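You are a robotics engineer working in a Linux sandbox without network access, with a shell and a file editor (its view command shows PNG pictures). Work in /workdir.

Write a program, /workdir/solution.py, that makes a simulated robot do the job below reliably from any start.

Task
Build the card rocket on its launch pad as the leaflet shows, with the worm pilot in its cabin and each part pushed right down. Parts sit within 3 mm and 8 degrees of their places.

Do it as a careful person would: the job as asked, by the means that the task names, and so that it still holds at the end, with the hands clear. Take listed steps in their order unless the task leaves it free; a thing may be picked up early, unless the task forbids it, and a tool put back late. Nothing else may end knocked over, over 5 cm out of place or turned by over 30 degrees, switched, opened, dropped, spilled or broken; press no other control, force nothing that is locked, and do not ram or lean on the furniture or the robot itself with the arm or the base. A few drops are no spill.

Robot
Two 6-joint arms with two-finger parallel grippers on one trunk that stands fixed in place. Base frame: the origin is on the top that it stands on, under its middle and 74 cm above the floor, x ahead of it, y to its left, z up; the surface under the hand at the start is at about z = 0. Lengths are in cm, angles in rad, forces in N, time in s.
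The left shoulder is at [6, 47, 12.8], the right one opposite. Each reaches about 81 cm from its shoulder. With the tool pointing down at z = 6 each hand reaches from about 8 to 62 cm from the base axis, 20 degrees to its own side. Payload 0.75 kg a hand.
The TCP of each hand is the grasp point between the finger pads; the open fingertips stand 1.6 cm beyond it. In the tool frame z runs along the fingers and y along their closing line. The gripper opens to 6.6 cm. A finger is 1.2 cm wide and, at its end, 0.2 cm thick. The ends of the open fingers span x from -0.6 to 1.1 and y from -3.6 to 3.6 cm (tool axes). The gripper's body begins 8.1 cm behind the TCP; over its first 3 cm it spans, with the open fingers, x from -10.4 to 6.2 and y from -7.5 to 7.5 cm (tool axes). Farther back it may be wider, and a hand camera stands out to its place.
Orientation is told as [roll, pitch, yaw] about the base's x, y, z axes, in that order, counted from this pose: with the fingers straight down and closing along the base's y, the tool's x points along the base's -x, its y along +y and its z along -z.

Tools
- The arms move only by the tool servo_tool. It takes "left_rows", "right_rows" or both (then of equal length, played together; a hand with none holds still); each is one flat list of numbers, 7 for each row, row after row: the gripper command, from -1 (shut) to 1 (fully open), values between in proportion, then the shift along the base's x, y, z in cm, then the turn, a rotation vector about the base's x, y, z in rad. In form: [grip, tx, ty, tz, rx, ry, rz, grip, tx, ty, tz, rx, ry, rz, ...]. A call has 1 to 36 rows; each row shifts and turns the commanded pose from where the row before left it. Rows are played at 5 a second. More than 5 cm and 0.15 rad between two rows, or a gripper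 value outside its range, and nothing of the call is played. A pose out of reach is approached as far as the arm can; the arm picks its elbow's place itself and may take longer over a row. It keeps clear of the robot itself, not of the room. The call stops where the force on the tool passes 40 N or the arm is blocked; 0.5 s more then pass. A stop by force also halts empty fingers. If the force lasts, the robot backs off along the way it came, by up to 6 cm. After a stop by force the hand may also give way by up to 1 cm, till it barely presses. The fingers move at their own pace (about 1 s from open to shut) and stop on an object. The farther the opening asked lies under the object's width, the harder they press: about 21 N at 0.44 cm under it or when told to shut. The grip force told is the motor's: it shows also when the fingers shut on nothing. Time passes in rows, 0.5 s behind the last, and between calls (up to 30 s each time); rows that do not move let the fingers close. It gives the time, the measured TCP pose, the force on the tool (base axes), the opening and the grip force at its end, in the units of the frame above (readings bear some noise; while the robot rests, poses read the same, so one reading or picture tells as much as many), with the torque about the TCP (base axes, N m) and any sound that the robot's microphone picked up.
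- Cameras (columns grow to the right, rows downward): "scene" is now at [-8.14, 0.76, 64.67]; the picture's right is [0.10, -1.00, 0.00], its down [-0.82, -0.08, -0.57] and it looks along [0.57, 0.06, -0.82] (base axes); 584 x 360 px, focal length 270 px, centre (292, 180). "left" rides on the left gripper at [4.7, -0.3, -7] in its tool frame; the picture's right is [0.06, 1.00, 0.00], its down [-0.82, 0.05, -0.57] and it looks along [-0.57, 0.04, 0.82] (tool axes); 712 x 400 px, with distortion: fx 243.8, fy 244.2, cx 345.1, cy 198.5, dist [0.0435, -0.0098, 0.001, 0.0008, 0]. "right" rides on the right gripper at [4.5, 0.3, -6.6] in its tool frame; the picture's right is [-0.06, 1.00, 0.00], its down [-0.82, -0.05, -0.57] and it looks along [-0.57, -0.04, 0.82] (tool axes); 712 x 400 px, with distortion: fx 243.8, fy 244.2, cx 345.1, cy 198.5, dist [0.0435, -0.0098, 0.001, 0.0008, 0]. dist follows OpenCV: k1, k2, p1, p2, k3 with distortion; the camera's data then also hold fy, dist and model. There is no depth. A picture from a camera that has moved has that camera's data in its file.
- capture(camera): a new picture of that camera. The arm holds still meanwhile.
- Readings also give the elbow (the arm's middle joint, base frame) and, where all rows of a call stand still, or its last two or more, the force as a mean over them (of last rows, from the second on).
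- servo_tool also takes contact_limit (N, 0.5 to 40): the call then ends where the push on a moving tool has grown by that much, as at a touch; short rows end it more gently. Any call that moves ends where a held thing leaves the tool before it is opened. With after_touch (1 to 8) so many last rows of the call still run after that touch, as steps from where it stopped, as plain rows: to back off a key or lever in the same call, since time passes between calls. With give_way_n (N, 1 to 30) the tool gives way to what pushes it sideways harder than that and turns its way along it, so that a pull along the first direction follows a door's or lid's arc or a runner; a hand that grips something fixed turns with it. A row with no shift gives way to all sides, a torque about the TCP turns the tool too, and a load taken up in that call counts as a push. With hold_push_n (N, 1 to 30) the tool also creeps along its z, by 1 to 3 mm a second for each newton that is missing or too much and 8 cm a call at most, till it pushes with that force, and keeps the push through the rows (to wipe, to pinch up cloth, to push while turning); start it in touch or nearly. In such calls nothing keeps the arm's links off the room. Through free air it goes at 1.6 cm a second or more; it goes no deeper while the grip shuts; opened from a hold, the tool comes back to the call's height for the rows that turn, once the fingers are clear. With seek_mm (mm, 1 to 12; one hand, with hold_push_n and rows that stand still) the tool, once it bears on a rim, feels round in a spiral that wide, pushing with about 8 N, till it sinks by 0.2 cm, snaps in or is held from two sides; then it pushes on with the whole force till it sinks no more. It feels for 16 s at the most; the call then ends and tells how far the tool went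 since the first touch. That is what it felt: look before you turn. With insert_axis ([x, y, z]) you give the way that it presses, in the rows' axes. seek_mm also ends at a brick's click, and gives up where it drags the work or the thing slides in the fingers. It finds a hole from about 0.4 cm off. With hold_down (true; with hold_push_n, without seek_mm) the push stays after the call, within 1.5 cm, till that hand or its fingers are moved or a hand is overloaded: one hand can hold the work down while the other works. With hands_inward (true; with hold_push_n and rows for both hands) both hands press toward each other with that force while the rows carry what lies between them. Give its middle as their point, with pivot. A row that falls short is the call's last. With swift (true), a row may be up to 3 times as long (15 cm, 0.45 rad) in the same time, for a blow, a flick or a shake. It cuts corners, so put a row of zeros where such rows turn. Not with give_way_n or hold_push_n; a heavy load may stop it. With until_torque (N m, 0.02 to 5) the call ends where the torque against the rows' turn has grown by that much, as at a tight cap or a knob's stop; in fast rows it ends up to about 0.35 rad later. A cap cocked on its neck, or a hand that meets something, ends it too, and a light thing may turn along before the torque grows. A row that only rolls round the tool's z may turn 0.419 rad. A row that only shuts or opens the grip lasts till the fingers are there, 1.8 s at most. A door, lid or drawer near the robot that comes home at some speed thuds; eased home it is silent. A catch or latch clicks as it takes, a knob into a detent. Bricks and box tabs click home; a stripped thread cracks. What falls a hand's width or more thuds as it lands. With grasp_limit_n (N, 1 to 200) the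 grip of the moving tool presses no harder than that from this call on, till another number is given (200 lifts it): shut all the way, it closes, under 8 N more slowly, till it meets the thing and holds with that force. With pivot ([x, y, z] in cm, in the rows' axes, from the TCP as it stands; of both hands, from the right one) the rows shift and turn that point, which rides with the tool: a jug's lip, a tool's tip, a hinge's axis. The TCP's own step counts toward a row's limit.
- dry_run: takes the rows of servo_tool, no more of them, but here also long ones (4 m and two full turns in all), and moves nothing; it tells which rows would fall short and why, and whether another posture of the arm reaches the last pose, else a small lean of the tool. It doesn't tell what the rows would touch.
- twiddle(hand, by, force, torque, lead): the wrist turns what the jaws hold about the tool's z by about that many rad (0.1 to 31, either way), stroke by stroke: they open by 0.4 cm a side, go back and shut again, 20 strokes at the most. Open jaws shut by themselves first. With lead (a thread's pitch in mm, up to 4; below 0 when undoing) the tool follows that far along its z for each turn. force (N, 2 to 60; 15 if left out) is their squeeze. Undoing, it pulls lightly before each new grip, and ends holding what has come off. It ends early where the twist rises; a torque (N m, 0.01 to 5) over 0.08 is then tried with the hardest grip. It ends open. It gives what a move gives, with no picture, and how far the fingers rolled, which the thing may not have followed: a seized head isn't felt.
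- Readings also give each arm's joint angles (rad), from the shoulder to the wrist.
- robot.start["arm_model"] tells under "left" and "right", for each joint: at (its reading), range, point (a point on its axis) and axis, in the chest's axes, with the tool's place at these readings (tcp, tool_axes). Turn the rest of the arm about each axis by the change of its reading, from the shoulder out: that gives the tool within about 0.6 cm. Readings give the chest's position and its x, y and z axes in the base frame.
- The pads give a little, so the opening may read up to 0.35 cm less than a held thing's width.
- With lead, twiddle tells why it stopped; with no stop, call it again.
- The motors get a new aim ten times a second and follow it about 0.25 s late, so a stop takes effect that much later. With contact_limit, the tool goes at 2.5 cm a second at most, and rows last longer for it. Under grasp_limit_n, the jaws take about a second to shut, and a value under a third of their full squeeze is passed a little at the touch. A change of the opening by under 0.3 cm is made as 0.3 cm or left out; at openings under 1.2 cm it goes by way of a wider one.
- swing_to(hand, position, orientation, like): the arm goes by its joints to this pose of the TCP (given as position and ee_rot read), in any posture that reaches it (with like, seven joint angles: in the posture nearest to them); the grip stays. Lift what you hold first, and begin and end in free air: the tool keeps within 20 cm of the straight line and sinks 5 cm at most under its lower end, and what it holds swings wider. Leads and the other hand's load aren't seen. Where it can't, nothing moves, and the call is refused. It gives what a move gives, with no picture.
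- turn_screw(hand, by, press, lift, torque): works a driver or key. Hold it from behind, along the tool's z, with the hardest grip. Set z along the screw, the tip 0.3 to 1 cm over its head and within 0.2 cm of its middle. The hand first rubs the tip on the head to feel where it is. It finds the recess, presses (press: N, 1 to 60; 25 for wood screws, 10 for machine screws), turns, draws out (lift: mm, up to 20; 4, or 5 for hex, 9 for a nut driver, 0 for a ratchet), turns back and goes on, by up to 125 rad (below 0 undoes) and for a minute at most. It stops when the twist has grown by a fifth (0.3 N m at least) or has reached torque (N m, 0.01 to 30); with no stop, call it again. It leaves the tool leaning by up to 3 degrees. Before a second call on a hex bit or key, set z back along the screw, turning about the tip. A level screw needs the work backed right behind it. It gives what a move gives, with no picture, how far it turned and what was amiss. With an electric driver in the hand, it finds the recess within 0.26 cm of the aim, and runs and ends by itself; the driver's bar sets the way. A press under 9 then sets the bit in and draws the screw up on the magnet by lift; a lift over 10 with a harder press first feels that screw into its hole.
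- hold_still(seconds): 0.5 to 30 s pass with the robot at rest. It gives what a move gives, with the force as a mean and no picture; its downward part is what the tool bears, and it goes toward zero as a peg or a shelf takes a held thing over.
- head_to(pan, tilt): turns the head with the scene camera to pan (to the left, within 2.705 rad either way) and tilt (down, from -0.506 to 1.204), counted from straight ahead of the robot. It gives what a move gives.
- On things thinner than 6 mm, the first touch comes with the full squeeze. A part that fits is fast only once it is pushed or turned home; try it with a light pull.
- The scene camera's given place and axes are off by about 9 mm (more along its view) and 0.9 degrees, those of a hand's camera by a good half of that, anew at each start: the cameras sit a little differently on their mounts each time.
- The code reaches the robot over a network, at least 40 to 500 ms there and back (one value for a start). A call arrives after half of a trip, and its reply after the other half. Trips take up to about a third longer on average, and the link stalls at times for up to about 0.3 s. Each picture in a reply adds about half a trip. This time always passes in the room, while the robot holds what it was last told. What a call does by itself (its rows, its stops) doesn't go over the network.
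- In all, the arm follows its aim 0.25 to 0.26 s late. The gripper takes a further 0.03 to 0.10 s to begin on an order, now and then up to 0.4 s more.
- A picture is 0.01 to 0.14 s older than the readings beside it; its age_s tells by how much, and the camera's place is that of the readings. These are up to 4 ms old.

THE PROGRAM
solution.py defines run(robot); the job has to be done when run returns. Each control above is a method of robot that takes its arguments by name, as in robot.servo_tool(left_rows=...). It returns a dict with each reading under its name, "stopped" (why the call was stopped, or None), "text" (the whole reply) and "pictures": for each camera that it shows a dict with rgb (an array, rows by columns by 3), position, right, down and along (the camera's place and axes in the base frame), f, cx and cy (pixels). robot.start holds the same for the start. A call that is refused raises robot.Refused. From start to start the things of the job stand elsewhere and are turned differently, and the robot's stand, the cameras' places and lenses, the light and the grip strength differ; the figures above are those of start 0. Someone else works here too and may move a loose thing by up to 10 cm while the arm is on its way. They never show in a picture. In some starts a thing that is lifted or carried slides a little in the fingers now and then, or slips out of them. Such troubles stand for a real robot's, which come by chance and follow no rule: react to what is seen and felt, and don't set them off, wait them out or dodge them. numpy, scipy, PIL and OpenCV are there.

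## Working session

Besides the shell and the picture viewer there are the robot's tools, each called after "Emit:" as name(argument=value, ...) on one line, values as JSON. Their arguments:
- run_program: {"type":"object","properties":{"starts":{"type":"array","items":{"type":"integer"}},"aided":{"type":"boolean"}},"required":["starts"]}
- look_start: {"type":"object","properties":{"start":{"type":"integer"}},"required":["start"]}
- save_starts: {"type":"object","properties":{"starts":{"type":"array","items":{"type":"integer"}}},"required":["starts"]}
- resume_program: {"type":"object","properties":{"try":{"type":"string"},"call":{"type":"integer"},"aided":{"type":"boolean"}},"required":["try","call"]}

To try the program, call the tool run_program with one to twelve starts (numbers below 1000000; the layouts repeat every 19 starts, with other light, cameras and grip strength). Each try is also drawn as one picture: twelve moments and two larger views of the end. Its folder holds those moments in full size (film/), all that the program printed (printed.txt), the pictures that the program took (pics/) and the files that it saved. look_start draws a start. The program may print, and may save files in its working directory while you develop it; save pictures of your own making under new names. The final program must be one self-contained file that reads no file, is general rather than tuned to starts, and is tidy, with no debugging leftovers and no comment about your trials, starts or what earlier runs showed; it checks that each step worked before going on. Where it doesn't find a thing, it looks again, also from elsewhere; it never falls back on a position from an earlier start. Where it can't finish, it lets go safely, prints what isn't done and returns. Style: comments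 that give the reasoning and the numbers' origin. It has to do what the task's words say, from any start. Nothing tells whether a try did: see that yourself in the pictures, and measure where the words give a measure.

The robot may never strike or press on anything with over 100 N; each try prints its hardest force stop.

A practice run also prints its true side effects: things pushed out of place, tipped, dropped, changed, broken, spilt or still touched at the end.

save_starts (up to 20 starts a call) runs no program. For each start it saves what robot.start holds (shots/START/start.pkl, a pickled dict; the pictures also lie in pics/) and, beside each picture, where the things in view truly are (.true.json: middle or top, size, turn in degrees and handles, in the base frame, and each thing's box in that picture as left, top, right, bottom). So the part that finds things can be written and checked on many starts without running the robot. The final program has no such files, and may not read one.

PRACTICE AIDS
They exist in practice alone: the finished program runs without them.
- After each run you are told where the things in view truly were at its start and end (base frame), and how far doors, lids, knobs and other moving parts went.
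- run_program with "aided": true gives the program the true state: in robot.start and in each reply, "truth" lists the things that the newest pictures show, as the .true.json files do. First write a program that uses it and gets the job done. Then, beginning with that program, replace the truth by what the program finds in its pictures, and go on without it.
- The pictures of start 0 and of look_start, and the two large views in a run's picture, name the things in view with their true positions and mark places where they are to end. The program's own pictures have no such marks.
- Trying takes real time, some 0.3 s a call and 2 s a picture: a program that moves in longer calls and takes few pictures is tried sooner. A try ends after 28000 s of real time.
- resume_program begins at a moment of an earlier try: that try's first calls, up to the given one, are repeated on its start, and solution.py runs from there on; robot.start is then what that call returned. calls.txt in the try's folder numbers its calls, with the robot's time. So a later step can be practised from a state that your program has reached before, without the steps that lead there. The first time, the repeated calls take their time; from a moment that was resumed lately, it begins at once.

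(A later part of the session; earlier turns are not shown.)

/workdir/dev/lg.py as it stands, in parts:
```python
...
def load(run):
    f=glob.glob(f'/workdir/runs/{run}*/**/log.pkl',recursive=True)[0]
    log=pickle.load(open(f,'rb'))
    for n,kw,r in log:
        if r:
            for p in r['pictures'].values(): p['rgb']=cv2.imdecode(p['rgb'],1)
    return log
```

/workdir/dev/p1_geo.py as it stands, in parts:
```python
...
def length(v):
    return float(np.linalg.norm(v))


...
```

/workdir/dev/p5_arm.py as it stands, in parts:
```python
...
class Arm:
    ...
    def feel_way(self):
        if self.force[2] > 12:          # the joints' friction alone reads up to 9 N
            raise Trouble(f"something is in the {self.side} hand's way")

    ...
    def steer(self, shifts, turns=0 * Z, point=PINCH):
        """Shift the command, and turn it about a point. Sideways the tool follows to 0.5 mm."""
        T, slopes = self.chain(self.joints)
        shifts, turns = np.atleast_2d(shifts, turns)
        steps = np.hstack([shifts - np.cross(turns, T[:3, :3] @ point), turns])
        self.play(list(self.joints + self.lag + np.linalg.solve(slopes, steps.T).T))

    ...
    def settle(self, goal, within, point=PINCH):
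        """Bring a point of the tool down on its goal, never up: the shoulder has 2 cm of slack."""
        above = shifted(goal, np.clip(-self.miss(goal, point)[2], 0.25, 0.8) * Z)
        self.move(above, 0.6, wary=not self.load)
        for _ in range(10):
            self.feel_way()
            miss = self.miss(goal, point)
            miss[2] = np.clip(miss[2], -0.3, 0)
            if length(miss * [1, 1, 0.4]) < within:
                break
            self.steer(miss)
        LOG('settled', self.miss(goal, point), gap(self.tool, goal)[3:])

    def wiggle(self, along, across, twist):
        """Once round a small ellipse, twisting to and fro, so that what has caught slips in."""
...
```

```bash
cd /workdir/dev; cat p8_plan.py p6_room.py; cat fin.py mk.sh e7.py
```

```text
# ---------------------------------------------------------------- choosing grasps

BACK_OFF = 6.0          # along the fingers: their tips are then clear of the tallest part
MOST_EFFORT = 1.8       # at both ends of a way together: two leans of about 50 degrees


def opening_for(part):
    return min(part.width + 2.2, FULL_OPENING)


def effort(arm, T):
    """How awkward poses are; the best points down, a little outward, on a bent arm."""
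    x, y, z, at = np.moveaxis(T[..., :3, :], -1, 0)
    stretch = np.linalg.norm(at + T[..., :3, :3] @ arm.wrist - arm.shoulder, axis=-1)
    out = unit((at - arm.shoulder) * [1, 1, 0])
    cost = (((z - unit(0.2 * out - Z)) ** 2).sum(-1) + 0.06 * (1 + (x * out).sum(-1)) ** 2
            + 2 * y[..., 2] ** 2 + np.maximum(stretch - 54, 0) ** 2 / 100)
    possible = (z[..., 2] < -0.5) & (np.abs(y[..., 2]) < 0.4) & (16 < stretch) & (stretch < 58.5)
    return np.where(possible, cost, np.inf)


class Planner(Survey):
    """Chooses the arm and the grasp with which a part goes from where it is to a place."""

    def grasps(self, part, start):
        """Poses of the tool in a part's frame: across it, and pitched about the closing line."""
        if part.round:
            # One of them closes level, however the part is tilted.
            yaws, offsets = heading(start[2, :3]) + np.arange(24) * math.pi / 12, [0]
        else:
            # The second card is held beside its middle, for the fingers to pass the first.
            yaws, offsets = [0, math.pi], [-2.0, 2.0] if self.built else [0]
        pitched = [tool_pose([0, 0, 0], 0, pitch) @ pose(at=-PINCH)
                   for pitch in np.arange(-31, 32) * 0.1]
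        return np.concatenate([pose(turn(yaw * Z), offset * X + part.pinch * Z) @ pitched
                               for yaw in yaws for offset in offsets])

    def seats(self, part):
        """The poses in which a part is right down in its place."""
        return spins(self.pad.pose @ part.seat, part.period or math.pi / 6)

    def rise(self, part, place):
        """How far a part must be lifted from a place to be clear of all that is there."""
        if not self.on_rocket(place):
            return 3.0
        tops = [built.seat[2, 3] + 2 * built.half[2] for built in self.built]
        return max([PAD_HEIGHT] + tops) - part.seat[2, 3] + 2.0

    def tightness(self, arm, part, place, grasp):
        """How little room the open hand has at a place, backed off from it and lifted from it."""
        T, points, joints, room = place @ grasp, hand_points(opening_for(part)), None, np.inf
        rocket = self.built if self.on_rocket(place) else []
        other = self.other(arm)
        solids = self.obstacles([part] + rocket) + other.solids(other.parked)
        for U in (T, T @ pose(at=-BACK_OFF * Z), shifted(T, self.rise(part, place) * Z)):
            joints = arm.posture(U, joints)
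            if joints is None:
                return np.inf
            # Brushing the table does no harm, and the hand sees its height well.
            room = min(room, arm.room(joints, points, solids),
                       clearance(apply(U, points), self.ground()) + 0.5)
        # At the rocket the hand knows its place best, so it may come closer.
        points = apply(T, np.concatenate([points, hand_points(part.width)]))
        room = min(room, 3 * clearance(points, [built.solid() for built in rocket]))
        return max(2 - room, 0) ** 2 / 4 if room > 0.5 else np.inf

    def options(self, arm, part, places, start):
        """The effort, grasp and index of the place for each way that an arm may manage."""
        if start is None:
            grasps, costs = inverse(arm.load[1])[None], np.zeros(1)
        else:
            grasps = self.grasps(part, start)
            costs = effort(arm, start @ grasps)
        usable = costs < np.inf
        if part.faced and self.on_rocket(places[0]):
            # Only with its face to the hand's camera can the pilot's turn be measured well.
            usable &= grasps[:, 0, 0] > (0.7 if start is None else 0.85)
        grasps = grasps[usable]
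        costs = costs[usable, None] + effort(arm, np.array(places) @ grasps[:, None])
        for grasp, row in zip(grasps, costs):
            # A way that has been tried in vain gives way to others.
            worn = start is not None and sum(
                used is arm and length(gap(T, start @ grasp)[3:]) < 0.3 for used, T in part.tried)
            for k in np.flatnonzero(row < MOST_EFFORT):
                yield row[k] + 0.2 * worn, grasp, k

    def plan(self, part, places, start=None, onward=None, known=None):
        """The cost, arm, grasp and place of the best way to one of some places, or None.

        `onward` tells what it costs to go on from each place; `known` keeps the tightness of the
        tool's poses from one plan to the next.
        """
        holder = self.holder(part) if start is None else None
        start = part.pose if start is None and not holder else start
        onward, known = onward or [0] * len(places), {} if known is None else known
        options = [(cost + onward[k], arm, grasp, places[k])
                   for arm in ([holder] if holder else self.arms)
                   for cost, grasp, k in self.options(arm, part, places, start)]
        best = (np.inf,)
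        for cost, arm, grasp, place in sorted(options, key=first):
            if cost >= best[0]:
                break
            ends = {(arm, np.rint(50 * end @ grasp).astype(int).tobytes()): end
                    for end in ([place] if holder else [start, place])}
            for key in sorted(ends, key=lambda key: key not in known):
                if key not in known and cost < best[0]:
                    known[key] = self.tightness(arm, part, ends[key], grasp)
                cost += known.get(key, 0)
            best = min(best, (cost, arm, grasp, place), key=first)
        return best if best[1:] else None

    def rests(self, part, now, tilt):
        """Poses with a tilt, in all directions, at the free spots on the mat and before it."""
        spots = apply(self.board, [(x, y, 0) for x in (-31, -21, -15, -9, -3)
                                   for y in range(-18, 19, 6)])
        solids = self.obstacles([part])
        # The diameter that is level now stays so, as the fingers close along it.
        R = turn(-max(tilt, 1e-4) * Y) @ turn(-heading(now[2, :3]) * Z)
        return [self.stood(part, T[:3, :3] @ R, spot + Z, spot) for spot in spots
                if clearance([spot + 2 * Z], solids) > length(part.half) + 1.5
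                for T in spins(pose(), math.pi / 6)]

    def detour(self, part):
        """The best plan to put a part aside so that it can be taken anew, or None."""
        if not part.round:
            return None if part.rack is None else self.plan(part, spins(part.rack, math.pi))
        holder = self.holder(part)
        now = holder.tool @ holder.load[1] if holder else part.pose
        # Two leans of the hand make up a right angle. The lying cone is then still 18 degrees
        # from upright, and rights itself; it would topple at 38.
        standing = self.rests(part, now, (part.lying - math.pi / 2) * (tilt_of(now) > 1))
        # What lies the wrong way round cannot be stood up in one go; it is first laid down anew.
        lying = self.rests(part, now, part.lying)
        goals, onward, known = self.seats(part), None, {}
        for places in filter(None, (standing, lying)):
            onward = [(self.plan(part, goals, T, onward, known) or [np.inf])[0] for T in places]
            plan, goals = self.plan(part, places, None, onward, known), places
            if plan:
                return plan
        return self.plan(part, standing + lying) if holder and standing else None

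# ---------------------------------------------------------------- the room

LIMB = 4.0      # half the forearm's thickness, with its motors
WALL = -58.0    # the wall on the right stands at y = -60 or beyond; the elbow is 2 cm thicker


def box(T, low, high):
    """A solid: the pose of its middle, its half sizes, and whether it is round about its z."""
    low, high = np.array(low, float), np.array(high, float)
    return T @ pose(at=(low + high) / 2), (high - low) / 2, False


def hand_solids(tool):
    open_fingers = [([-2.5, -6.5, -8], [2.5, 6.5, -2]), ([-1.5, -5, -2], [1.5, 5, 1.6])]
    return [box(tool, *corners) for corners in HAND_BOXES + open_fingers]


def clearance(points, solids):
    """The least distance from points to solids (below zero inside them)."""
    least = np.inf
    for T, half, is_round in solids:
        p = np.abs((points - T[:3, 3]) @ T[:3, :3])
        beyond = (np.column_stack([np.hypot(p[:, 0], p[:, 1]), p[:, 2]]) - half[1:] if is_round
                  else p - half)
        outside = np.sqrt((np.maximum(beyond, 0) ** 2).sum(1))
        least = min(least, (outside + np.minimum(beyond.max(1), 0)).min())
    return least


class Room:
    """What is known of the table, and moving the arms without touching any of it."""

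    def __init__(self, robot):
        self.robot = robot
        self.arms = [Arm(robot, side) for side in ("left", "right")]
        self.board = None               # the pose of the board: its mat, racks and leaflet
        self.pad, self.parts = make_pad(), make_parts()
        self.built = []                 # the parts that sit on the pad

    def other(self, arm):
        return self.arms[arm is self.arms[0]]

    def holder(self, thing):
        return next((arm for arm in self.arms if arm.load and arm.load[0] is thing), None)

    def things(self, without=()):
        """The pad and the parts, as far as they are known and not in a hand."""
        return [thing for thing in [self.pad] + self.parts
                if thing.pose is not None and not self.holder(thing) and thing not in without]

    def on_rocket(self, place):
        return length((place - self.pad.pose)[:2, 3]) < 3

    def ground(self):
        solids = [box(pose(), [-200, -200, -10], [200, 200, 0])]
        if self.board is not None:
            solids.append(box(self.board, np.r_[-MAT_HALF, 0], np.r_[MAT_HALF, MAT_TOP]))
        return solids

    def fixtures(self):
        """The wall, the leaflet, the racks, and the robot's pole and bases with its own margin."""
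        solids = [box(pose(), [-200, -200, 0], [200, WALL, 200]),
                  (pose(at=[-2, 0, 30]), np.array([6.0, 6.0, 30.0]), True)]
        solids += [(pose(at=arm.shoulder * [1, 1, 0]), np.array([9.5, 9.5, 19.0]), True)
                   for arm in self.arms]
        if self.board is not None:
            solids += [box(self.board @ LEAFLET, [0, -21, 0], [8, 21, 29.7])]
            solids += [box(self.board @ T, [-0.85, -5.5, 0], [0.85, 5.5, 2.3]) for T in RACKS]
        return solids

    def obstacles(self, without=()):
        return self.fixtures() + [thing.solid() for thing in self.things(without)]

    def floor(self, points, under=None):
        """The height of what a thing at these places stands on."""
        height = MAT_TOP * (np.abs(apply(inverse(self.board), points)[..., :2]) < MAT_HALF).all(-1)
        if under is not self.pad and self.pad.pose is not None:
            on_pad = np.abs(apply(inverse(self.pad.pose), points)[..., :2]) < self.pad.half[:2]
            height = np.where(on_pad.all(-1), MAT_TOP + PAD_HEIGHT, height)
        return height

    def room_for(self, arm, more=()):
        """A function that tells how much room the arm and its load have in a posture."""
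        points = hand_points(arm.opening)
        if arm.load:
            part, held = arm.load
            points = np.concatenate([points, apply(held, part.plain.points[::3])])
        solids = self.ground() + self.obstacles() + self.other(arm).solids() + list(more)
        return lambda joints: arm.room(joints, points, solids)

    def route(self, arm, goal):
        """Joint positions on a free way to a posture, or None."""
        room, start = self.room_for(arm), arm.joints
        ends = [(arm.chain(q)[0][:3, 3], room(q)) for q in (start, goal)]

        def free(joints):
            # Two centimetres cover the sag and the corners cut; near tight ends less must do.
            at = arm.chain(joints)[0][:3, 3]
            needed = min([2.0] + [had - 0.2 + 0.2 * length(at - end) for end, had in ends])
            return arm.leeway(joints) > min(arm.leeway(start), 0) and room(joints) > needed
        # The straight way first, then ever wider detours. Most lead upward: by the shoulder, or,
        # as that may bring the elbow to the wall, by the elbow.
        chance = np.random.default_rng(0)
        lifts = [0, -0.3, -0.25, 0, 0, 0], [0, 0.1, -0.5, 0, 0, 0]
        for lift, size in itertools.product(lifts, np.linspace(0, 1, 300)):
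            detours = size * chance.normal(lift, [0.3, 0.3, 0.4, 0, 0.2, 0], (2, 6))
            stops = [start + detours[0], goal + detours[1]] if size else []
            if all(map(free, stops)):
                path = arm.sweep([start] + stops + [goal])
                if all(map(free, path[:-1])):
                    return path
        return None

    def go(self, arm, joints):
        path = None if joints is None else self.route(arm, joints)
        if path is None:
            raise Trouble(f"no free way for the {arm.side} arm")
        arm.follow(path)

    def park(self, arm):
        if np.abs(arm.parked - arm.joints).max() > 0.1:
            self.go(arm, arm.parked)

    def aim(self, arm, target, distance, yaw, lean, roll=0.0, margin=2.0, more=(), facing=None):
        """Point the arm's camera at a target, from as near the wished side as is free.

        With `facing`, it should look along that line, one way or the other. False if it cannot.
        """
        room = self.room_for(arm, more)
        in_the_way = self.obstacles() + self.other(arm).solids() + list(more)
        # The fingers leave the picture free up to 0.45 rad from the tool's z; aim at the middle.
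        sight, options = np.array([-math.sin(0.25), 0, math.cos(0.25)]), []
        for farther, aside, tilt in itertools.product(
                (0, 3, 7, 11), np.arange(-10, 11) * 0.2, np.arange(-5, 3) * 0.15):
            T = tool_pose([0, 0, 0], yaw + aside, min(lean + tilt, 1.0), roll)
            T = shifted(T, target - apply(T, arm.mount[:3, 3] + (distance + farther) * sight))
            cost = length([farther / 12, aside, tilt / 0.6])
            if facing is not None:
                cost += 5 * max(0.65 - abs(facing @ T[:3, :3] @ sight), 0)
            options.append((cost, T))
        for _, T in sorted(options, key=first):
            joints = arm.posture(T)
            line = target - np.arange(6, distance, 1.5)[:, None] * (T[:3, :3] @ sight)
            if joints is not None and clearance(line, in_the_way) > 1 and room(joints) > margin:
                path = self.route(arm, joints)
                if path:
                    arm.follow(path)
                    return True
        return False


"pieces without their logging -> solution.py (or argv[1]); lints it"
import glob,re,ast,sys,collections
src=''.join(open(f).read().rstrip('\n')+'\n\n\n' for f in sorted(glob.glob('/workdir/dev/p[0-9]_*.py')))+open('/workdir/dev/final.py').read()
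src=''.join(l for l in src.splitlines(True) if not re.match(r'\s*(LOG|DEBUG)\(',l) and not l.rstrip().endswith('# dev'))
open(sys.argv[1] if len(sys.argv)>1 else '/workdir/solution.py','w').write(src)
tree=ast.parse(src); print(src.count('\n'),'lines')
for i,l in enumerate(src.split('\n')):
    if len(l)>100 or l!=l.rstrip(): print('long',i+1,l)
used=collections.Counter()
for n in ast.walk(tree):
    if isinstance(n,ast.Name) and isinstance(n.ctx,ast.Load): used[n.id]+=1
    if isinstance(n,ast.Attribute) and isinstance(n.ctx,ast.Load): used[n.attr]+=1
for n in ast.walk(tree):
    if isinstance(n,(ast.FunctionDef,ast.ClassDef)) and not used[n.name] and n.name not in('__init__','run'): print('unused',n.name)
    if isinstance(n,ast.Attribute) and isinstance(n.ctx,ast.Store) and not used[n.attr]: print('unused attr',n.attr)
    if isinstance(n,ast.FunctionDef):
        L={m.id for m in ast.walk(n) if isinstance(m,ast.Name) and isinstance(m.ctx,ast.Load)}
        for m in ast.walk(n):
            if isinstance(m,ast.Name) and isinstance(m.ctx,ast.Store) and m.id not in L and m.id!='_': print('unused local',n.name,m.id)
        for a in n.args.args+n.args.kwonlyargs:
            if a.arg not in L: print('unused arg',n.name,a.arg)
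for n in tree.body:
    if isinstance(n,ast.Assign):
        for m in ast.walk(n):
            if isinstance(m,ast.Name) and isinstance(m.ctx,ast.Store) and not used[m.id]: print('unused global',m.id)
#!/bin/bash
# mk.sh experiment.py : pieces + recorder + experiment -> solution.py
cd /workdir/dev; cat p[0-9]_*.py rec.py "$@" > ../solution.py; python3 -c "import ast;ast.parse(open('../solution.py').read())"
def TRUE(S,part):
    T={}
    for n,kw,r in S.robot.log[-8:]:
        if r.get('truth'): T=r['truth']
    pad=[t for t in T if t['name']=='launch pad']; ts=[t for t in T if t['name'] in part.name]
    if not pad or not ts: return None
    return [((np.array(t['centre'])-pad[0]['centre']-part.seat[:3,3]-part.middle+[0,0,1.5]).round(2).tolist(),t['yaw']-pad[0]['yaw'],t['tilt']) for t in ts]
def run(robot):
    robot=Rec(robot)
    try:
        S=Builder(robot); S.build(); S.finish(); LOG('BUILT',len(S.built))
    except Exception:
        import traceback; LOG(traceback.format_exc())
    finally: robot.save()
def _tinit(self,*a):
    import traceback
    Exception.__init__(self,*a); LOG('  raised in',' > '.join(f.name for f in traceback.extract_stack()[-6:-1]))
Trouble.__init__=_tinit
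```

```bash
cd /workdir; grep -n -B8 -A14 "TROUBLE" runs/052_start19009/printed.txt | cut -c1-220 | head -80; cat dev/final.py; cat dev/lg.py dev/rec.py
```

```text
def run(robot):
    builder = Builder(robot)
    builder.build()
    builder.finish()
import pickle,cv2,numpy as np,glob
def load(run):
    f=glob.glob(f'/workdir/runs/{run}*/**/log.pkl',recursive=True)[0]
    log=pickle.load(open(f,'rb'))
    for n,kw,r in log:
        if r:
            for p in r['pictures'].values(): p['rgb']=cv2.imdecode(p['rgb'],1)
    return log
_OUT=[]
def LOG(*a):
    import sys,time
    np.set_printoptions(precision=3,suppress=True,linewidth=220)
    a=[round(float(v),3) if isinstance(v,(float,np.floating)) else v for v in a]
    if _OUT: print('[%d]'%len(_OUT[1].log),*a,file=_OUT[0],flush=True)
    else: print(*a)
class Rec:
    "development only: keeps every call and reply"
    def __init__(s,robot):
        s._r=robot; s.start=robot.start; s.Refused=robot.Refused; s.log=[('start',{},s._slim(robot.start))]; s.truth={}
        s._note_truth(robot.start); _OUT[:]=[open('out.txt','w'),s]
    def _note_truth(s,r):
        for t in r.get('truth',[]): s.truth[t['name']+(str(int(t['centre'][1]<s.mid(r))) if t['name']=='fin card' else '')]=t
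    def mid(s,r): return 0
    def _slim(s,r):
        r=dict(r); r['pictures']={k:{kk:(cv2.imencode('.png',np.ascontiguousarray(vv))[1] if kk=='rgb' else vv) for kk,vv in v.items()} for k,v in r.get('pictures',{}).items()}
        return r
    def __getattr__(s,n):
        f=getattr(s._r,n)
        def g(**kw):
            r=f(**kw); s.log.append((n,kw,s._slim(r))); s._note_truth(r); return r
        return g
    def save(s):
        import pickle
        pickle.dump(s.log,open('log.pkl','wb'))
def DEBUG(fit): pass
```

```bash
cd /workdir; find runs/052_start19009 -maxdepth 2 -type f | grep -v "png\|json" | head; f=$(find runs/052_start19009 -name out.txt); grep -n -B8 -A14 "TROUBLE" $f | cut -c1-220 | head -80
```

```text
runs/052_start19009/calls.txt
runs/052_start19009/solution.py
runs/052_start19009/printed.txt
runs/052_start19009/out.txt
runs/052_start19009/log.pkl
256-[306]   there cabin tube 0.925 [0.175 0.454 0.235]
257-[306]   there nose cone 0.974 [-0.021 -0.405  0.084]
258-[309] inspect worm pilot 0.731 [ 25.195 -32.967   0.866] 84.986
259-[311] inspect worm pilot 0.768 [ 24.956 -32.738   0.93 ] 86.931
260-[311] spin worm pilot 20.996 [3, -2, -2, -2, -3, -4, -6, -8, -7, 8, 6, -11, -14, -11, 19, 21, -11, -13, -11, 8, 10, -5, -5, -4, -2, -1, -2, 0, 0, 0, 0, 0, 0, 0, 0, 0, 0, 0, 0, 0, 0, 0]
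261-[311] aside worm pilot right 1.386 put [ 0.421  0.729 -0.54 ] [-0.27  -0.468 -0.841] at [  7.599 -11.825   0.   ] [0. 0. 1.]
262-[314] hover 0.836 [-0.128 -0.147 -0.009  0.04   0.075  0.01 ]
263-[331]   raised in advance > set_aside > pick > settle > feel_way
264:[331] TROUBLE something is in the right hand's way
265-[337]   there launch pad 0.939 [-0.02  -0.001  0.   ]
266-[337]   there worm pilot 0.692 [ 0.022 -0.019  0.036]
267-[337]   there cabin tube 0.925 [0.174 0.455 0.236]
268-[337]   there nose cone 0.974 [-0.02  -0.398  0.089]
269-[340] inspect worm pilot 0.763 [ 25.258 -32.991   0.831] 84.484
270-[342] inspect worm pilot 0.753 [ 24.949 -32.769   0.983] 86.244
271-[342] spin worm pilot 19.809 [1, -1, -2, -2, -3, -3, -6, -8, -6, 9, 5, -10, -14, -11, 14, 20, -11, -12, -11, 2, 8, -4, -5, -4, -2, -1, -1, 0, 0, 0, 0, 0, 0, 0, 0, 0, 0, 0, 0, 0, 0, 0]
272-[342] aside worm pilot right 1.546 put [ 0.421  0.729 -0.54 ] [-0.27  -0.468 -0.841] at [  7.599 -11.825   0.   ] [0. 0. 1.]
273-[345] hover 0.836 [-0.131 -0.091 -0.033  0.049  0.068  0.012]
274-[357] settled [ 0.033 -0.024 -0.   ] [-0.004  0.002 -0.004]
275-[358] took [0.059 0.023 0.066] 1.98
276-[360] in hand worm pilot 0.69 [-0.047 -0.011 -0.215] [-0.016 -0.018 -0.017] 1.98
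277-[362] in hand worm pilot 0.523 [-0.001  0.01  -0.001] [-0.     0.005  0.008] 1.98
278-[373] settled [0.012 0.073 0.164] [ 0.005  0.002 -0.005]
```

```bash
cd /workdir/dev; cat > t104.py <<'EOF'
import pickle,numpy as np,sys
np.set_printoptions(precision=2,suppress=True,linewidth=200)
log=pickle.load(open('/workdir/runs/052_start19009/log.pkl','rb'))
for i in list(range(314,334))+list(range(345,359)):
    n,kw,r=log[i]
    if 'right_position' in r:
        rows=np.array(kw.get('right_rows',[0]*7)).reshape(-1,7)
        print(i,n,len(rows),rows[:,1:4].sum(0),r['right_position'],r['right_wrist_force'],r['right_opening'])
EOF
timeout 100 python3 t104.py; grep -n "settle(" p*.py
```

```text
314 servo_tool 1 [ 0.16  0.31 -0.64] [25.11, -35.97, 7.03] [1.2, -1.4, 3.5] 4.2
315 servo_tool 1 [ 0.11  0.23 -0.62] [25.22, -35.74, 6.35] [0.5, -1.7, 5.1] 4.2
316 servo_tool 1 [ 0.11  0.23 -0.62] [25.25, -35.5, 5.8] [1.4, -0.6, 4.8] 4.2
317 servo_tool 1 [ 0.11  0.23 -0.62] [25.35, -35.3, 5.22] [1.3, -0.7, 4.1] 4.2
318 servo_tool 1 [ 0.11  0.23 -0.62] [25.51, -35.07, 4.56] [1.8, -0.9, 4.3] 4.2
319 servo_tool 1 [ 0.11  0.23 -0.63] [25.65, -34.79, 3.92] [1.4, -0.8, 5.1] 4.2
320 servo_tool 1 [-0.    0.37 -0.33] [25.62, -34.42, 3.61] [1.2, -1.8, 4.5] 4.2
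321 servo_tool 1 [-0.    0.36 -0.33] [25.68, -34.07, 3.26] [2.1, -1.7, 3.4] 4.2
322 servo_tool 1 [-0.    0.36 -0.33] [25.68, -33.78, 2.97] [1.7, -1.7, 4.8] 4.2
323 servo_tool 1 [-0.03  0.09 -0.31] [25.69, -33.68, 2.65] [1.2, -1.5, 4.0] 4.2
324 servo_tool 1 [-0.03 -0.01 -0.31] [25.64, -33.63, 2.44] [1.5, -2.3, 4.5] 4.2
325 servo_tool 1 [ 0.03 -0.07 -0.3 ] [25.61, -33.61, 2.08] [1.9, -1.0, 3.4] 4.2
326 servo_tool 1 [ 0.08 -0.08 -0.  ] [25.58, -33.6, 1.97] [-0.1, -0.6, 4.5] 4.2
327 servo_tool 1 [ 0.11 -0.09 -0.  ] [25.59, -33.63, 1.97] [-2.6, 3.2, 4.6] 4.18
328 servo_tool 1 [ 0.1  -0.06 -0.  ] [25.6, -33.65, 1.97] [-4.3, 4.2, 5.0] 4.18
329 servo_tool 1 [ 0.1  -0.04 -0.  ] [25.59, -33.67, 1.95] [-6.3, 4.4, 8.4] 4.16
330 servo_tool 1 [ 0.11 -0.03 -0.  ] [25.61, -33.67, 1.95] [-10.5, -0.2, 12.3] 4.12
331 servo_tool 1 [0 0 0] [25.62, -33.67, 1.95] [-10.1, 0.2, 13.3] 4.1
332 servo_tool 3 [0. 0. 0.] [25.63, -33.68, 1.95] [-10.5, 0.4, 12.8] 4.08
333 servo_tool 3 [ 0.33 -0.98  2.6 ] [25.73, -34.89, 3.81] [-2.4, 0.6, -5.6] 4.2
345 servo_tool 1 [ 0.15  0.33 -0.62] [25.03, -35.98, 7.01] [1.3, -1.9, 4.7] 4.22
346 servo_tool 1 [ 0.1   0.26 -0.61] [25.12, -35.65, 6.31] [0.4, -0.6, 4.0] 4.22
347 servo_tool 1 [ 0.1   0.26 -0.61] [25.3, -35.45, 5.75] [1.3, -1.3, 4.4] 4.22
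348 servo_tool 1 [ 0.1   0.26 -0.61] [25.41, -35.2, 5.16] [1.3, -0.4, 3.7] 4.22
349 servo_tool 1 [ 0.1   0.26 -0.61] [25.49, -34.88, 4.5] [-0.8, -0.5, 3.0] 4.22
350 servo_tool 1 [ 0.1   0.26 -0.61] [25.56, -34.61, 3.88] [1.5, -0.9, 3.9] 4.22
351 servo_tool 1 [ 0.02  0.31 -0.31] [25.66, -34.34, 3.68] [1.1, -0.8, 3.8] 4.22
352 servo_tool 1 [ 0.02  0.31 -0.31] [25.67, -34.01, 3.33] [2.3, -1.3, 5.5] 4.22
353 servo_tool 1 [ 0.02  0.31 -0.31] [25.68, -33.68, 3.02] [1.7, -0.6, 4.3] 4.22
354 servo_tool 1 [-0.03  0.02 -0.31] [25.63, -33.66, 2.74] [1.3, -1.6, 3.7] 4.22
355 servo_tool 1 [ 0.03 -0.01 -0.31] [25.62, -33.65, 2.4] [1.1, -1.3, 3.8] 4.22
356 servo_tool 1 [ 0.05 -0.02 -0.25] [25.65, -33.64, 2.14] [1.1, 0.0, 3.8] 4.22
357 servo_tool 3 [0. 0. 0.] [25.62, -33.69, 2.08] [1.5, 0.5, 4.0] 1.98
358 servo_tool 5 [0.54 0.13 4.07] [25.75, -33.66, 5.46] [-1.4, -1.3, -6.7] 1.98
p5_arm.py:273:    def settle(self, goal, within, point=PINCH):
p9_job.py:62:        arm.settle(take, 0.08)
p9_job.py:95:        arm.settle(shifted(goal, (0.6 if part.round else 1.5) * Z), 0.1)   # the racks are 1.1 deep
p9_job.py:199:                arm.settle(shifted(goal, (catch + 0.8) * Z), 0.06, foot)
p9_job.py:230:        arm.settle(shifted(T, 0.8 * Z), 0.1)
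```

```bash
cd /workdir/dev; python3 - <<'EOF'
s=open('p5_arm.py').read()
old='''        for _ in range(10):
            self.feel_way()
            miss = self.miss(goal, point)
            miss[2] = np.clip(miss[2], -0.3, 0)
            if length(miss * [1, 1, 0.4]) < within:
                break
            self.steer(miss)
'''
new='''        for _ in range(10):
            miss = self.miss(goal, point)
            miss[2] = np.clip(miss[2], -0.3, 0)
            if self.force[2] > 8 and length(miss) < 0.2:
                break                   # a fingertip is on the table, and friction holds it there
            self.feel_way()
            if length(miss * [1, 1, 0.4]) < within:
                break
            self.steer(miss)
'''
assert old in s
open('p5_arm.py','w').write(s.replace(old,new))
EOF
python3 fin.py; cp ../solution.py old/final_053.py; cat p1_geo.py p2_shape.py p3_parts.py
```

```text
1957 lines
"""Builds the card rocket on its launch pad.

The leaflet's order is: the red fin card into the slot that runs with the pad's grain, the orange
card across it, the slit tube over both, the cabin deck, the worm pilot (facing out along an orange
fin), the cabin tube (its windows over the fins) and the nose cone.

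The parts' lead-ins are 2 mm wide, while the hands and cameras lie centimetres and degrees from
where they are read. So the work goes by sight:

- Fit lays the edges of known shapes on those in the pictures. All poses come from it.
- Survey calibrates both arms and all three cameras on the pad, and finds the parts.
- Planner picks a grasp that suits both a part's resting place and its seat, or else a place to
  put it down and take it anew.
- Builder lines each part up in both hands' pictures, pushes it home and measures how it sits.

A step that fails raises Trouble; the hands then get clear, and the work goes on from a fresh look.
Lengths are in cm, angles in rad, forces in N. A pose is a 4 x 4 matrix, mostly in the base frame.
"""

import itertools
import math

import cv2
import numpy as np
from scipy.optimize import least_squares
from scipy.spatial.transform import Rotation

# ---------------------------------------------------------------- geometry

X, Y, Z = np.eye(3)


def first(entry):
    return entry[0]


def unit(v):
    v = np.asarray(v, float)
    return v / np.maximum(np.linalg.norm(v, axis=-1, keepdims=True), 1e-12)


def length(v):
    return float(np.linalg.norm(v))


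def wrap(angle, period=2 * math.pi):
    return (angle + period / 2) % period - period / 2


def turn(rotvec):
    return cv2.Rodrigues(np.asarray(rotvec, float))[0]


def rotvec_of(R):
    return Rotation.from_matrix(R).as_rotvec()


def pose(R=None, at=None):
    T = np.eye(4)
    if R is not None:
        T[:3, :3] = R
    if at is not None:
        T[:3, 3] = at
    return T


def inverse(T):
    return pose(T[:3, :3].T, -T[:3, :3].T @ T[:3, 3])


def apply(T, points):
    return np.asarray(points, float) @ T[:3, :3].T + T[:3, 3]


def nudge(x):
    """The pose of a shift x[:3] and a turn x[3:]."""
    return pose(turn(x[3:6]), x[:3])


def shifted(T, shift):
    return pose(at=shift) @ T


def turned(T, rotvec, about=None):
    """T turned about base axes through a point (its own origin if none is given)."""
    about = T[:3, 3] if about is None else about
    R = turn(rotvec)
    return pose(R, about - R @ about) @ T


def spins(T, step):
    """T turned about its own z by all multiples of a step."""
    return [T @ pose(turn(k * step * Z)) for k in range(round(2 * math.pi / step))]


def gap(A, B):
    """The shift and the turn, in base axes, that take pose A to pose B."""
    return np.r_[B[:3, 3] - A[:3, 3], rotvec_of(B[:3, :3] @ A[:3, :3].T)]


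def swing(a, b):
    """The shortest turn that takes direction a to direction b."""
    axis = np.cross(a, b)
    return unit(axis) * math.atan2(length(axis), a @ b)


def heading(v):
    return math.atan2(v[1], v[0])


def level(angle):
    return np.array([math.cos(angle), math.sin(angle), 0.0])


def tilt_of(T):
    return math.acos(np.clip(T[2, 2], -1, 1))


# ---------------------------------------------------------------- shapes

# Paints. NONE is whatever lies behind a body, ANY what shows through an opening in it.
NONE, ANY, WOOD, SLOT, MAT, RED, ORANGE, BLUE, WHITE, GREY, GREEN, FINGER = PAINTS = range(12)


class Shape:
    """A painted mesh of convex faces (corners anticlockwise from outside).

    Marks are lines on its surface that the mesh does not hold (slits, windows):
    (points, paint on the left, paint on the right), as seen from outside.
    """

    def __init__(self, faces, marks=()):
        triangles, owner, normals, shared = [], [], [], {}
        for i, (corners, _) in enumerate(faces):
            c = np.array(corners, float)
            c = c[np.linalg.norm(c - np.roll(c, 1, 0), axis=1) > 1e-6]
            normals.append(unit(np.cross(c, np.roll(c, -1, 0)).sum(0)))
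            triangles += [c[[0, k, k + 1]] for k in range(1, len(c) - 1)]
            owner += [i] * (len(c) - 2)
            for a, b in zip(c.round(4), np.roll(c, -1, 0).round(4)):
                shared.setdefault(tuple(sorted([tuple(a), tuple(b)])), []).append(i)
        self.triangles = np.array(triangles)
        self.normals = np.array(normals)
        paints = np.array([paint for _, paint in faces])
        self.triangle_paints = paints[owner]
        pairs = {ends: f for ends, f in shared.items() if len(f) == 2}
        self.edges = np.array(list(pairs))
        self.sides = a, b = np.array(list(pairs.values())).T
        # Faces that meet at over 60 degrees show a clear line; a chamfer's two are too faint.
        bent = (self.normals[a] * self.normals[b]).sum(1) < math.cos(math.radians(60))
        self.sharp = bent | (paints[a] != paints[b])
        self.marks = np.array([line[k:k + 2] for line, *_ in marks
                               for k in range(len(line) - 1)]).reshape(-1, 2, 3)
        self.mark_paints = np.array([paints for line, *paints in marks
                                     for _ in line[1:]], int).reshape(-1, 2)
        self.points = np.unique(self.triangles.reshape(-1, 3).round(4), axis=0)

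    def lines(self, eye):
        """The edges that can show from a point, and the paints beside them (-1: not known)."""
        to_eye = eye - self.edges[:, 0]
        a, b = ((self.normals[side] * to_eye).sum(1) > 0 for side in self.sides)
        edges = self.edges[(a != b) | (self.sharp & a)]
        return (np.concatenate([edges, self.marks]),
                np.concatenate([np.full((len(edges), 2), -1), self.mark_paints]))


def lathe(profile, paint, count=40):
    """Faces of a body turned about z. The profile runs anticlockwise in (radius, height)."""
    ring = [level(a) for a in np.linspace(0, 2 * math.pi, count + 1)]
    paints = paint if isinstance(paint, list) else [paint] * len(profile)
    return [([r0 * p + z0 * Z, r0 * q + z0 * Z, r1 * q + z1 * Z, r1 * p + z1 * Z], colour)
            for (r0, z0), (r1, z1), colour in zip(profile, profile[1:], paints)
            for p, q in zip(ring, ring[1:])]


def plate(pieces, thickness, paint):
    """Faces of a plate in the x-z plane, made of convex pieces that run anticlockwise."""
    sides = [(a, b) for piece in pieces for a, b in zip(piece, piece[1:] + piece[:1])]
    h = thickness / 2
    faces = [[(x, -h, z) for x, z in piece] for piece in pieces]
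    faces += [[(x, h, z) for x, z in piece[::-1]] for piece in pieces]
    faces += [[(a[0], -h, a[1]), (a[0], h, a[1]), (b[0], h, b[1]), (b[0], -h, b[1])]
              for a, b in sides if (b, a) not in sides]
    return [(face, paint) for face in faces]


def block(low, high, paint):
    (x0, y0, z0), (x1, y1, z1) = low, high
    faces = plate([[(x0, z0), (x1, z0), (x1, z1), (x0, z1)]], y1 - y0, paint)
    return carried(faces, pose(at=[0, (y0 + y1) / 2, 0]))


def carried(faces, T):
    return [(apply(T, corners), paint) for corners, paint in faces]


def arc(radius, height, low, high, count):
    """Part of a ball's profile between two latitudes."""
    return [(radius * math.cos(a), height + radius * math.sin(a))
            for a in np.linspace(low, high, count)]


def quartered(line, left, right):
    """A mark and its three copies at right angles round z."""
    return [(np.array(line, float) @ turn(k * math.pi / 2 * Z).T, left, right) for k in range(4)]


def on_tube(outline, radius):
    """Points (across, height) carried along x onto a tube's wall."""
    return [(math.sqrt(radius ** 2 - y ** 2), y, z) for y, z in outline]


def loft(sections, paint):
    """Faces round a row of rectangles (z, x0, x1, y0, y1) with rising z, shut at the top."""
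    rings = [[(x0, y0, z), (x1, y0, z), (x1, y1, z), (x0, y1, z)]
             for z, x0, x1, y0, y1 in sections]
    return [(rings[-1], paint)] + [([low[k - 1], low[k], high[k], high[k - 1]], paint)
                                   for low, high in zip(rings, rings[1:]) for k in range(4)]


def mirrored(faces):
    return [([(x, -y, z) for x, y, z in corners[::-1]], paint) for corners, paint in faces]


# ---------------------------------------------------------------- the kit
# All sizes were measured on close pictures of the parts. Each thing's origin is the middle of
# its underside, with z up as it stands in the rocket.

MAT_TOP, PAD_HEIGHT = 0.9, 3.0
MAT_HALF = np.array([26.5, 23.0])       # the board's x points from the card racks to the leaflet
RACKS = [pose(at=[-21.0, y, 0]) for y in (8.0, -8.0)]
LEAFLET = pose(turn(math.radians(27) * Y), [6.3, 0, MAT_TOP])   # an A3 sheet, leaning back


class Thing:
    """The pad or a part, with its pose as last seen (None while that is not known)."""

    def __init__(self, name, paint, faces, period, marks=(), eyes=()):
        self.name, self.paint = name, paint
        self.period = period            # it looks the same after this turn (0: after any)
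        self.plain, self.shape = Shape(faces), Shape(faces + list(eyes), marks)
        self.marked, self.faced = bool(marks or eyes), bool(eyes)
        low, high = self.plain.points.min(0), self.plain.points.max(0)
        self.middle, self.half = (low + high) / 2, (high - low) / 2
        self.round = paint != WOOD and abs(self.half[0] - self.half[1]) < 0.1
        self.lying = math.radians(108 if paint == RED else 90)  # the cone lies with its tip down
        self.pose = None

    def solid(self, T=None):
        return (self.pose if T is None else T) @ pose(at=self.middle), self.half, self.round

    @property
    def centre(self):
        return apply(self.pose, self.middle)

    def attitudes(self, base_yaw):
        """The ways in which it can rest."""
        def round_z(tilt, count, span=2 * math.pi):
            return [turn((base_yaw + span * k / count) * Z) @ turn(tilt * X) for k in range(count)]
        if self.paint == WOOD:
            return round_z(0, 9, self.period)
        if not self.round:
            return round_z(0, 12, math.pi) + round_z(math.pi / 2, 24)
        # Upright, leaning over the mat's edge, lying, upside down.
        return (round_z(0, 1) + round_z(0.3, 6) + round_z(self.lying, 18)
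                + round_z(math.pi, int(self.paint in (BLUE, GREY))))


class Part(Thing):
    """A part of the rocket. Heights are above its underside unless they say otherwise.

    seat: its underside above the pad's top when it is right down
    yaw: its turn on the pad
    touch: how far above its seat it first meets the rocket
    pinch, width: where the fingertips take it, and how thick it is there
    """

    def __init__(self, *args, seat, yaw, touch, pinch, width, **details):
        super().__init__(*args, **details)
        self.seat = pose(turn(yaw * Z), [0, 0, PAD_HEIGHT + seat])
        self.touch, self.pinch, self.width = touch, pinch, width
        self.views = []                 # the close pictures that its pose came from
        self.rack = None                # where it was first taken from
        self.tried = []                 # the arms and tool poses with which it has been taken
        self.hollow = self.paint in (BLUE, WHITE)

    def nearest(self, place, T):
        """A place, turned about its z as near to a pose as it can be and still look the same."""
        spun = heading((inverse(place) @ T)[:, 0])
        return place @ pose(turn((spun - (wrap(spun, self.period) if self.period else 0)) * Z))


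def make_pad():
    h, s, w, c = 7.5, 5.87, 0.175, 0.335        # half its side; slot: end, wall, chamfer
    top, low = PAD_HEIGHT, PAD_HEIGHT - 0.16
    quarter = [([(c, c, top), (s, c, top), (h, h, top), (c, s, top)], WOOD),
               ([(s, c, top), (s, -c, top), (h, -h, top), (h, h, top)], WOOD),
               ([(h, -h, 0), (h, h, 0), (h, h, top), (h, -h, top)], WOOD),
               ([(0, 0, 0), (h, h, 0), (h, -h, 0)], WOOD),
               ([(w, w, low), (s, w, low), (s, c, top), (c, c, top)], WOOD),
               ([(c, -c, top), (s, -c, top), (s, -w, low), (w, -w, low)], WOOD),
               ([(s, -c, top), (s, c, top), (s, w, low), (s, -w, low)], SLOT),
               ([(0, 0, low), (w, -w, low), (s, -w, low), (s, w, low), (w, w, low)], SLOT)]
    faces = [face for k in range(4) for face in carried(quarter, pose(turn(k * math.pi / 2 * Z)))]
    return Thing("launch pad", WOOD, faces, math.pi / 2)


def card_faces(paint, notch_up):
    rim = [(5.6, 0), (5.8, 0.2), (5.8, 1.8), (4.4, 3.5), (2.8, 4.8)]
    n = 0.17                                    # half the notch's width
    if notch_up:
        half, low, high = [(n, 0)] + rim + [(0.37, 4.8), (n, 4.5), (n, 2.4)], 0, 2.4
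    else:
        half, low, high = [(0.37, 0)] + rim + [(n, 4.8), (n, 2.4), (n, 0.3)], 2.4, 4.8
    web = [(-n, low), (n, low), (n, high), (-n, high)]
    return plate([half, [(-x, z) for x, z in half[::-1]], web], 0.3, paint)


def make_parts():
    """The parts in the leaflet's order."""
    R, r, plug = 2.4, 2.09, 2.06                # the tubes outside and inside; the spigots
    tube = lathe([(R, 0), (R, 4.6), (R, 5.4), (R, 7.2), (r, 7.2), (r, 0), (R, 0)],
                 [BLUE, WHITE, BLUE, BLUE, BLUE, BLUE])
    slit = on_tube([(-0.37, 0), (-0.17, 0.3), (-0.17, 3), (0.17, 3), (0.17, 0.3), (0.37, 0)], R)
    deck = lathe([(0, 0), (plug - 0.2, 0), (plug, 0.3), (plug, 1.4), (2.6, 1.4), (2.6, 2.4),
                  (plug, 2.4), (plug, 3.2), (plug - 0.2, 3.5), (1.15, 3.5), (1.08, 2.4), (0, 2.4)],
                 [GREY] * 9 + [SLOT] * 2)
    worm = lathe([(0, 0), (0.87, 0), (1.03, 0.17), (1.03, 1.3), (0.84, 1.5), (1.0, 2.08),
                  (1.03, 2.33), (0.98, 2.63), (0.7, 2.95)] + arc(1.13, 3.85, -0.7, math.pi / 2, 9),
                 GREEN, 24)
    eye = lathe([(0, 1.0), (0.326, 1.095), (0.13, 1.16), (0, 1.16)], [WHITE, WHITE, SLOT], 12)
    eyes = [face for aside in (-0.38, 0.38)
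            for face in carried(eye, pose(turn(aside * Z) @ turn(1.27 * Y), 3.85 * Z))]
    cabin = lathe([(R, 0), (R, 6.4), (r, 6.4), (r, 0), (R, 0)], WHITE)
    side = [(0, 4.7), (0.55, 4.7), (0.85, 4.4), (0.85, 2.0), (0.55, 1.7), (0, 1.7)]
    window = on_tube(side + [(-y, z) for y, z in side[-2::-1]], R)
    cone = lathe([(0, 0), (plug - 0.2, 0), (plug, 0.3), (plug, 1.2), (R, 1.2), (R, 2.4),
                  (2.08, 3.4), (1.62, 4.5), (0.92, 5.5), (0.33, 6.35), (0, 6.6)], RED)
    quarter = math.pi / 2
    return [
        Part("red fin card", RED, card_faces(RED, True), math.pi,
             seat=-0.9, yaw=0, touch=0.9, pinch=3.5, width=0.3),
        Part("orange fin card", ORANGE, card_faces(ORANGE, False), math.pi,
             seat=-0.9, yaw=quarter, touch=4.8, pinch=3.5, width=0.3),
        Part("slit tube", BLUE, tube, quarter, marks=quartered(slit, BLUE, ANY),
             seat=0.9, yaw=0, touch=3.0, pinch=5.2, width=4.8),
        Part("cabin deck", GREY, deck, 0,
             seat=6.7, yaw=0, touch=1.4, pinch=1.85, width=5.2),
        Part("worm pilot", GREEN, worm, 2 * math.pi, eyes=eyes,
             seat=9.1, yaw=quarter, touch=1.1, pinch=2.5, width=2.0),
        Part("cabin tube", WHITE, cabin, quarter, marks=quartered(window, WHITE, ANY),
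             seat=9.1, yaw=0, touch=1.1, pinch=5.4, width=4.8),
        Part("nose cone", RED, cone, 0,
             seat=14.3, yaw=0, touch=1.2, pinch=2.0, width=4.8)]


MAT_SHAPE = Shape(block(np.r_[-MAT_HALF, 0], np.r_[MAT_HALF, MAT_TOP], MAT))
# The racks are placed too roughly to count on their colour behind an edge.
FITTINGS = Shape(
    [face for T in RACKS
     for face in carried(block([-0.85, -5.5, MAT_TOP], [0.85, 5.5, 2.3], ANY), T)]
    + carried(block([1, -21, 0], [1.3, 21, 29.7], WHITE), LEAFLET))

# One finger in tool axes, as it stands when shut: its tapering end, and all of it with its root.
FINGER_END = [(-3.0, -1.88, 1.63, 0.45, 2.25), (1.58, -0.24, 0.75, 0.0, 0.14)]
WHOLE_FINGER = [(-8.0, -2.8, 2.6, 0.2, 3.6), (-4.5, -2.4, 2.4, 0.2, 3.2)] + FINGER_END
FINGER_ENDS, FINGERS = ([Shape(faces), Shape(mirrored(faces))]
                        for faces in (loft(FINGER_END, FINGER), loft(WHOLE_FINGER, FINGER)))
# The rest of the hand as boxes: the rail, the housing beside it, the camera and the wrist.
HAND_BOXES = [([-3, -7.5, -12], [3, 7.5, -8.1]), ([-10.4, -2.4, -14], [-3, 2.4, -8.1]),
              ([3, -1.6, -10], [6.2, 1.6, -6.2]), ([-3.2, -3.2, -23], [3.2, 3.2, -12])]
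HAND = Shape([face for box in HAND_BOXES for face in block(*box, FINGER)])

# How much it tells against an outline if a body's own colour goes on outside it.
OWN_COLOUR = np.zeros(len(PAINTS))
OWN_COLOUR[[WOOD, SLOT, MAT, RED, ORANGE, BLUE, GREEN]] = 0.85
OWN_COLOUR[[WHITE, GREY, FINGER]] = 0.3


def paint_likeness(rgb):
    """How well each pixel suits each paint (0 to 1), by colour ratios, which shade leaves alone."""
    def over(value, none, full):
        return np.clip((value - none) / (full - none), 0, 1)
    r, g, b = np.log(np.moveaxis(rgb, -1, 0) + 6)
    warm, yellow = r - g, g - b
    tint = np.hypot(warm, yellow)
    like = np.ones((len(PAINTS),) + r.shape, np.float32)
    like[WOOD] = over(warm, 0.02, 0.1) * over(warm, 0.5, 0.4) * over(yellow, 0.08, 0.18)
    like[SLOT] = over(g, 4.9, 4.3)
    like[MAT] = over(-warm, 0.1, 0.25) * over(yellow, 0.55, 0.4) * over(yellow, -0.1, 0.0)
    like[RED] = over(warm, 0.4, 0.65) * over(yellow, 0.45, 0.25)
    like[ORANGE] = over(warm, 0.25, 0.42) * over(yellow, 0.35, 0.6)
    like[BLUE] = over(b - r, 0.25, 0.55) * over(yellow, 0.05, -0.1)
    like[WHITE] = over(tint, 0.3, 0.18) * over(g, 3.9, 4.3)
    like[GREY] = over(tint, 0.35, 0.2) * over(warm - yellow, -0.25, 0.1)    # a purplish grey
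    like[GREEN] = over(-warm, 0.12, 0.35) * over(yellow, 0.3, 0.5)
    like[FINGER] = over(g, 4.7, 4.3) * over(tint, 0.35, 0.2)
    return like
```

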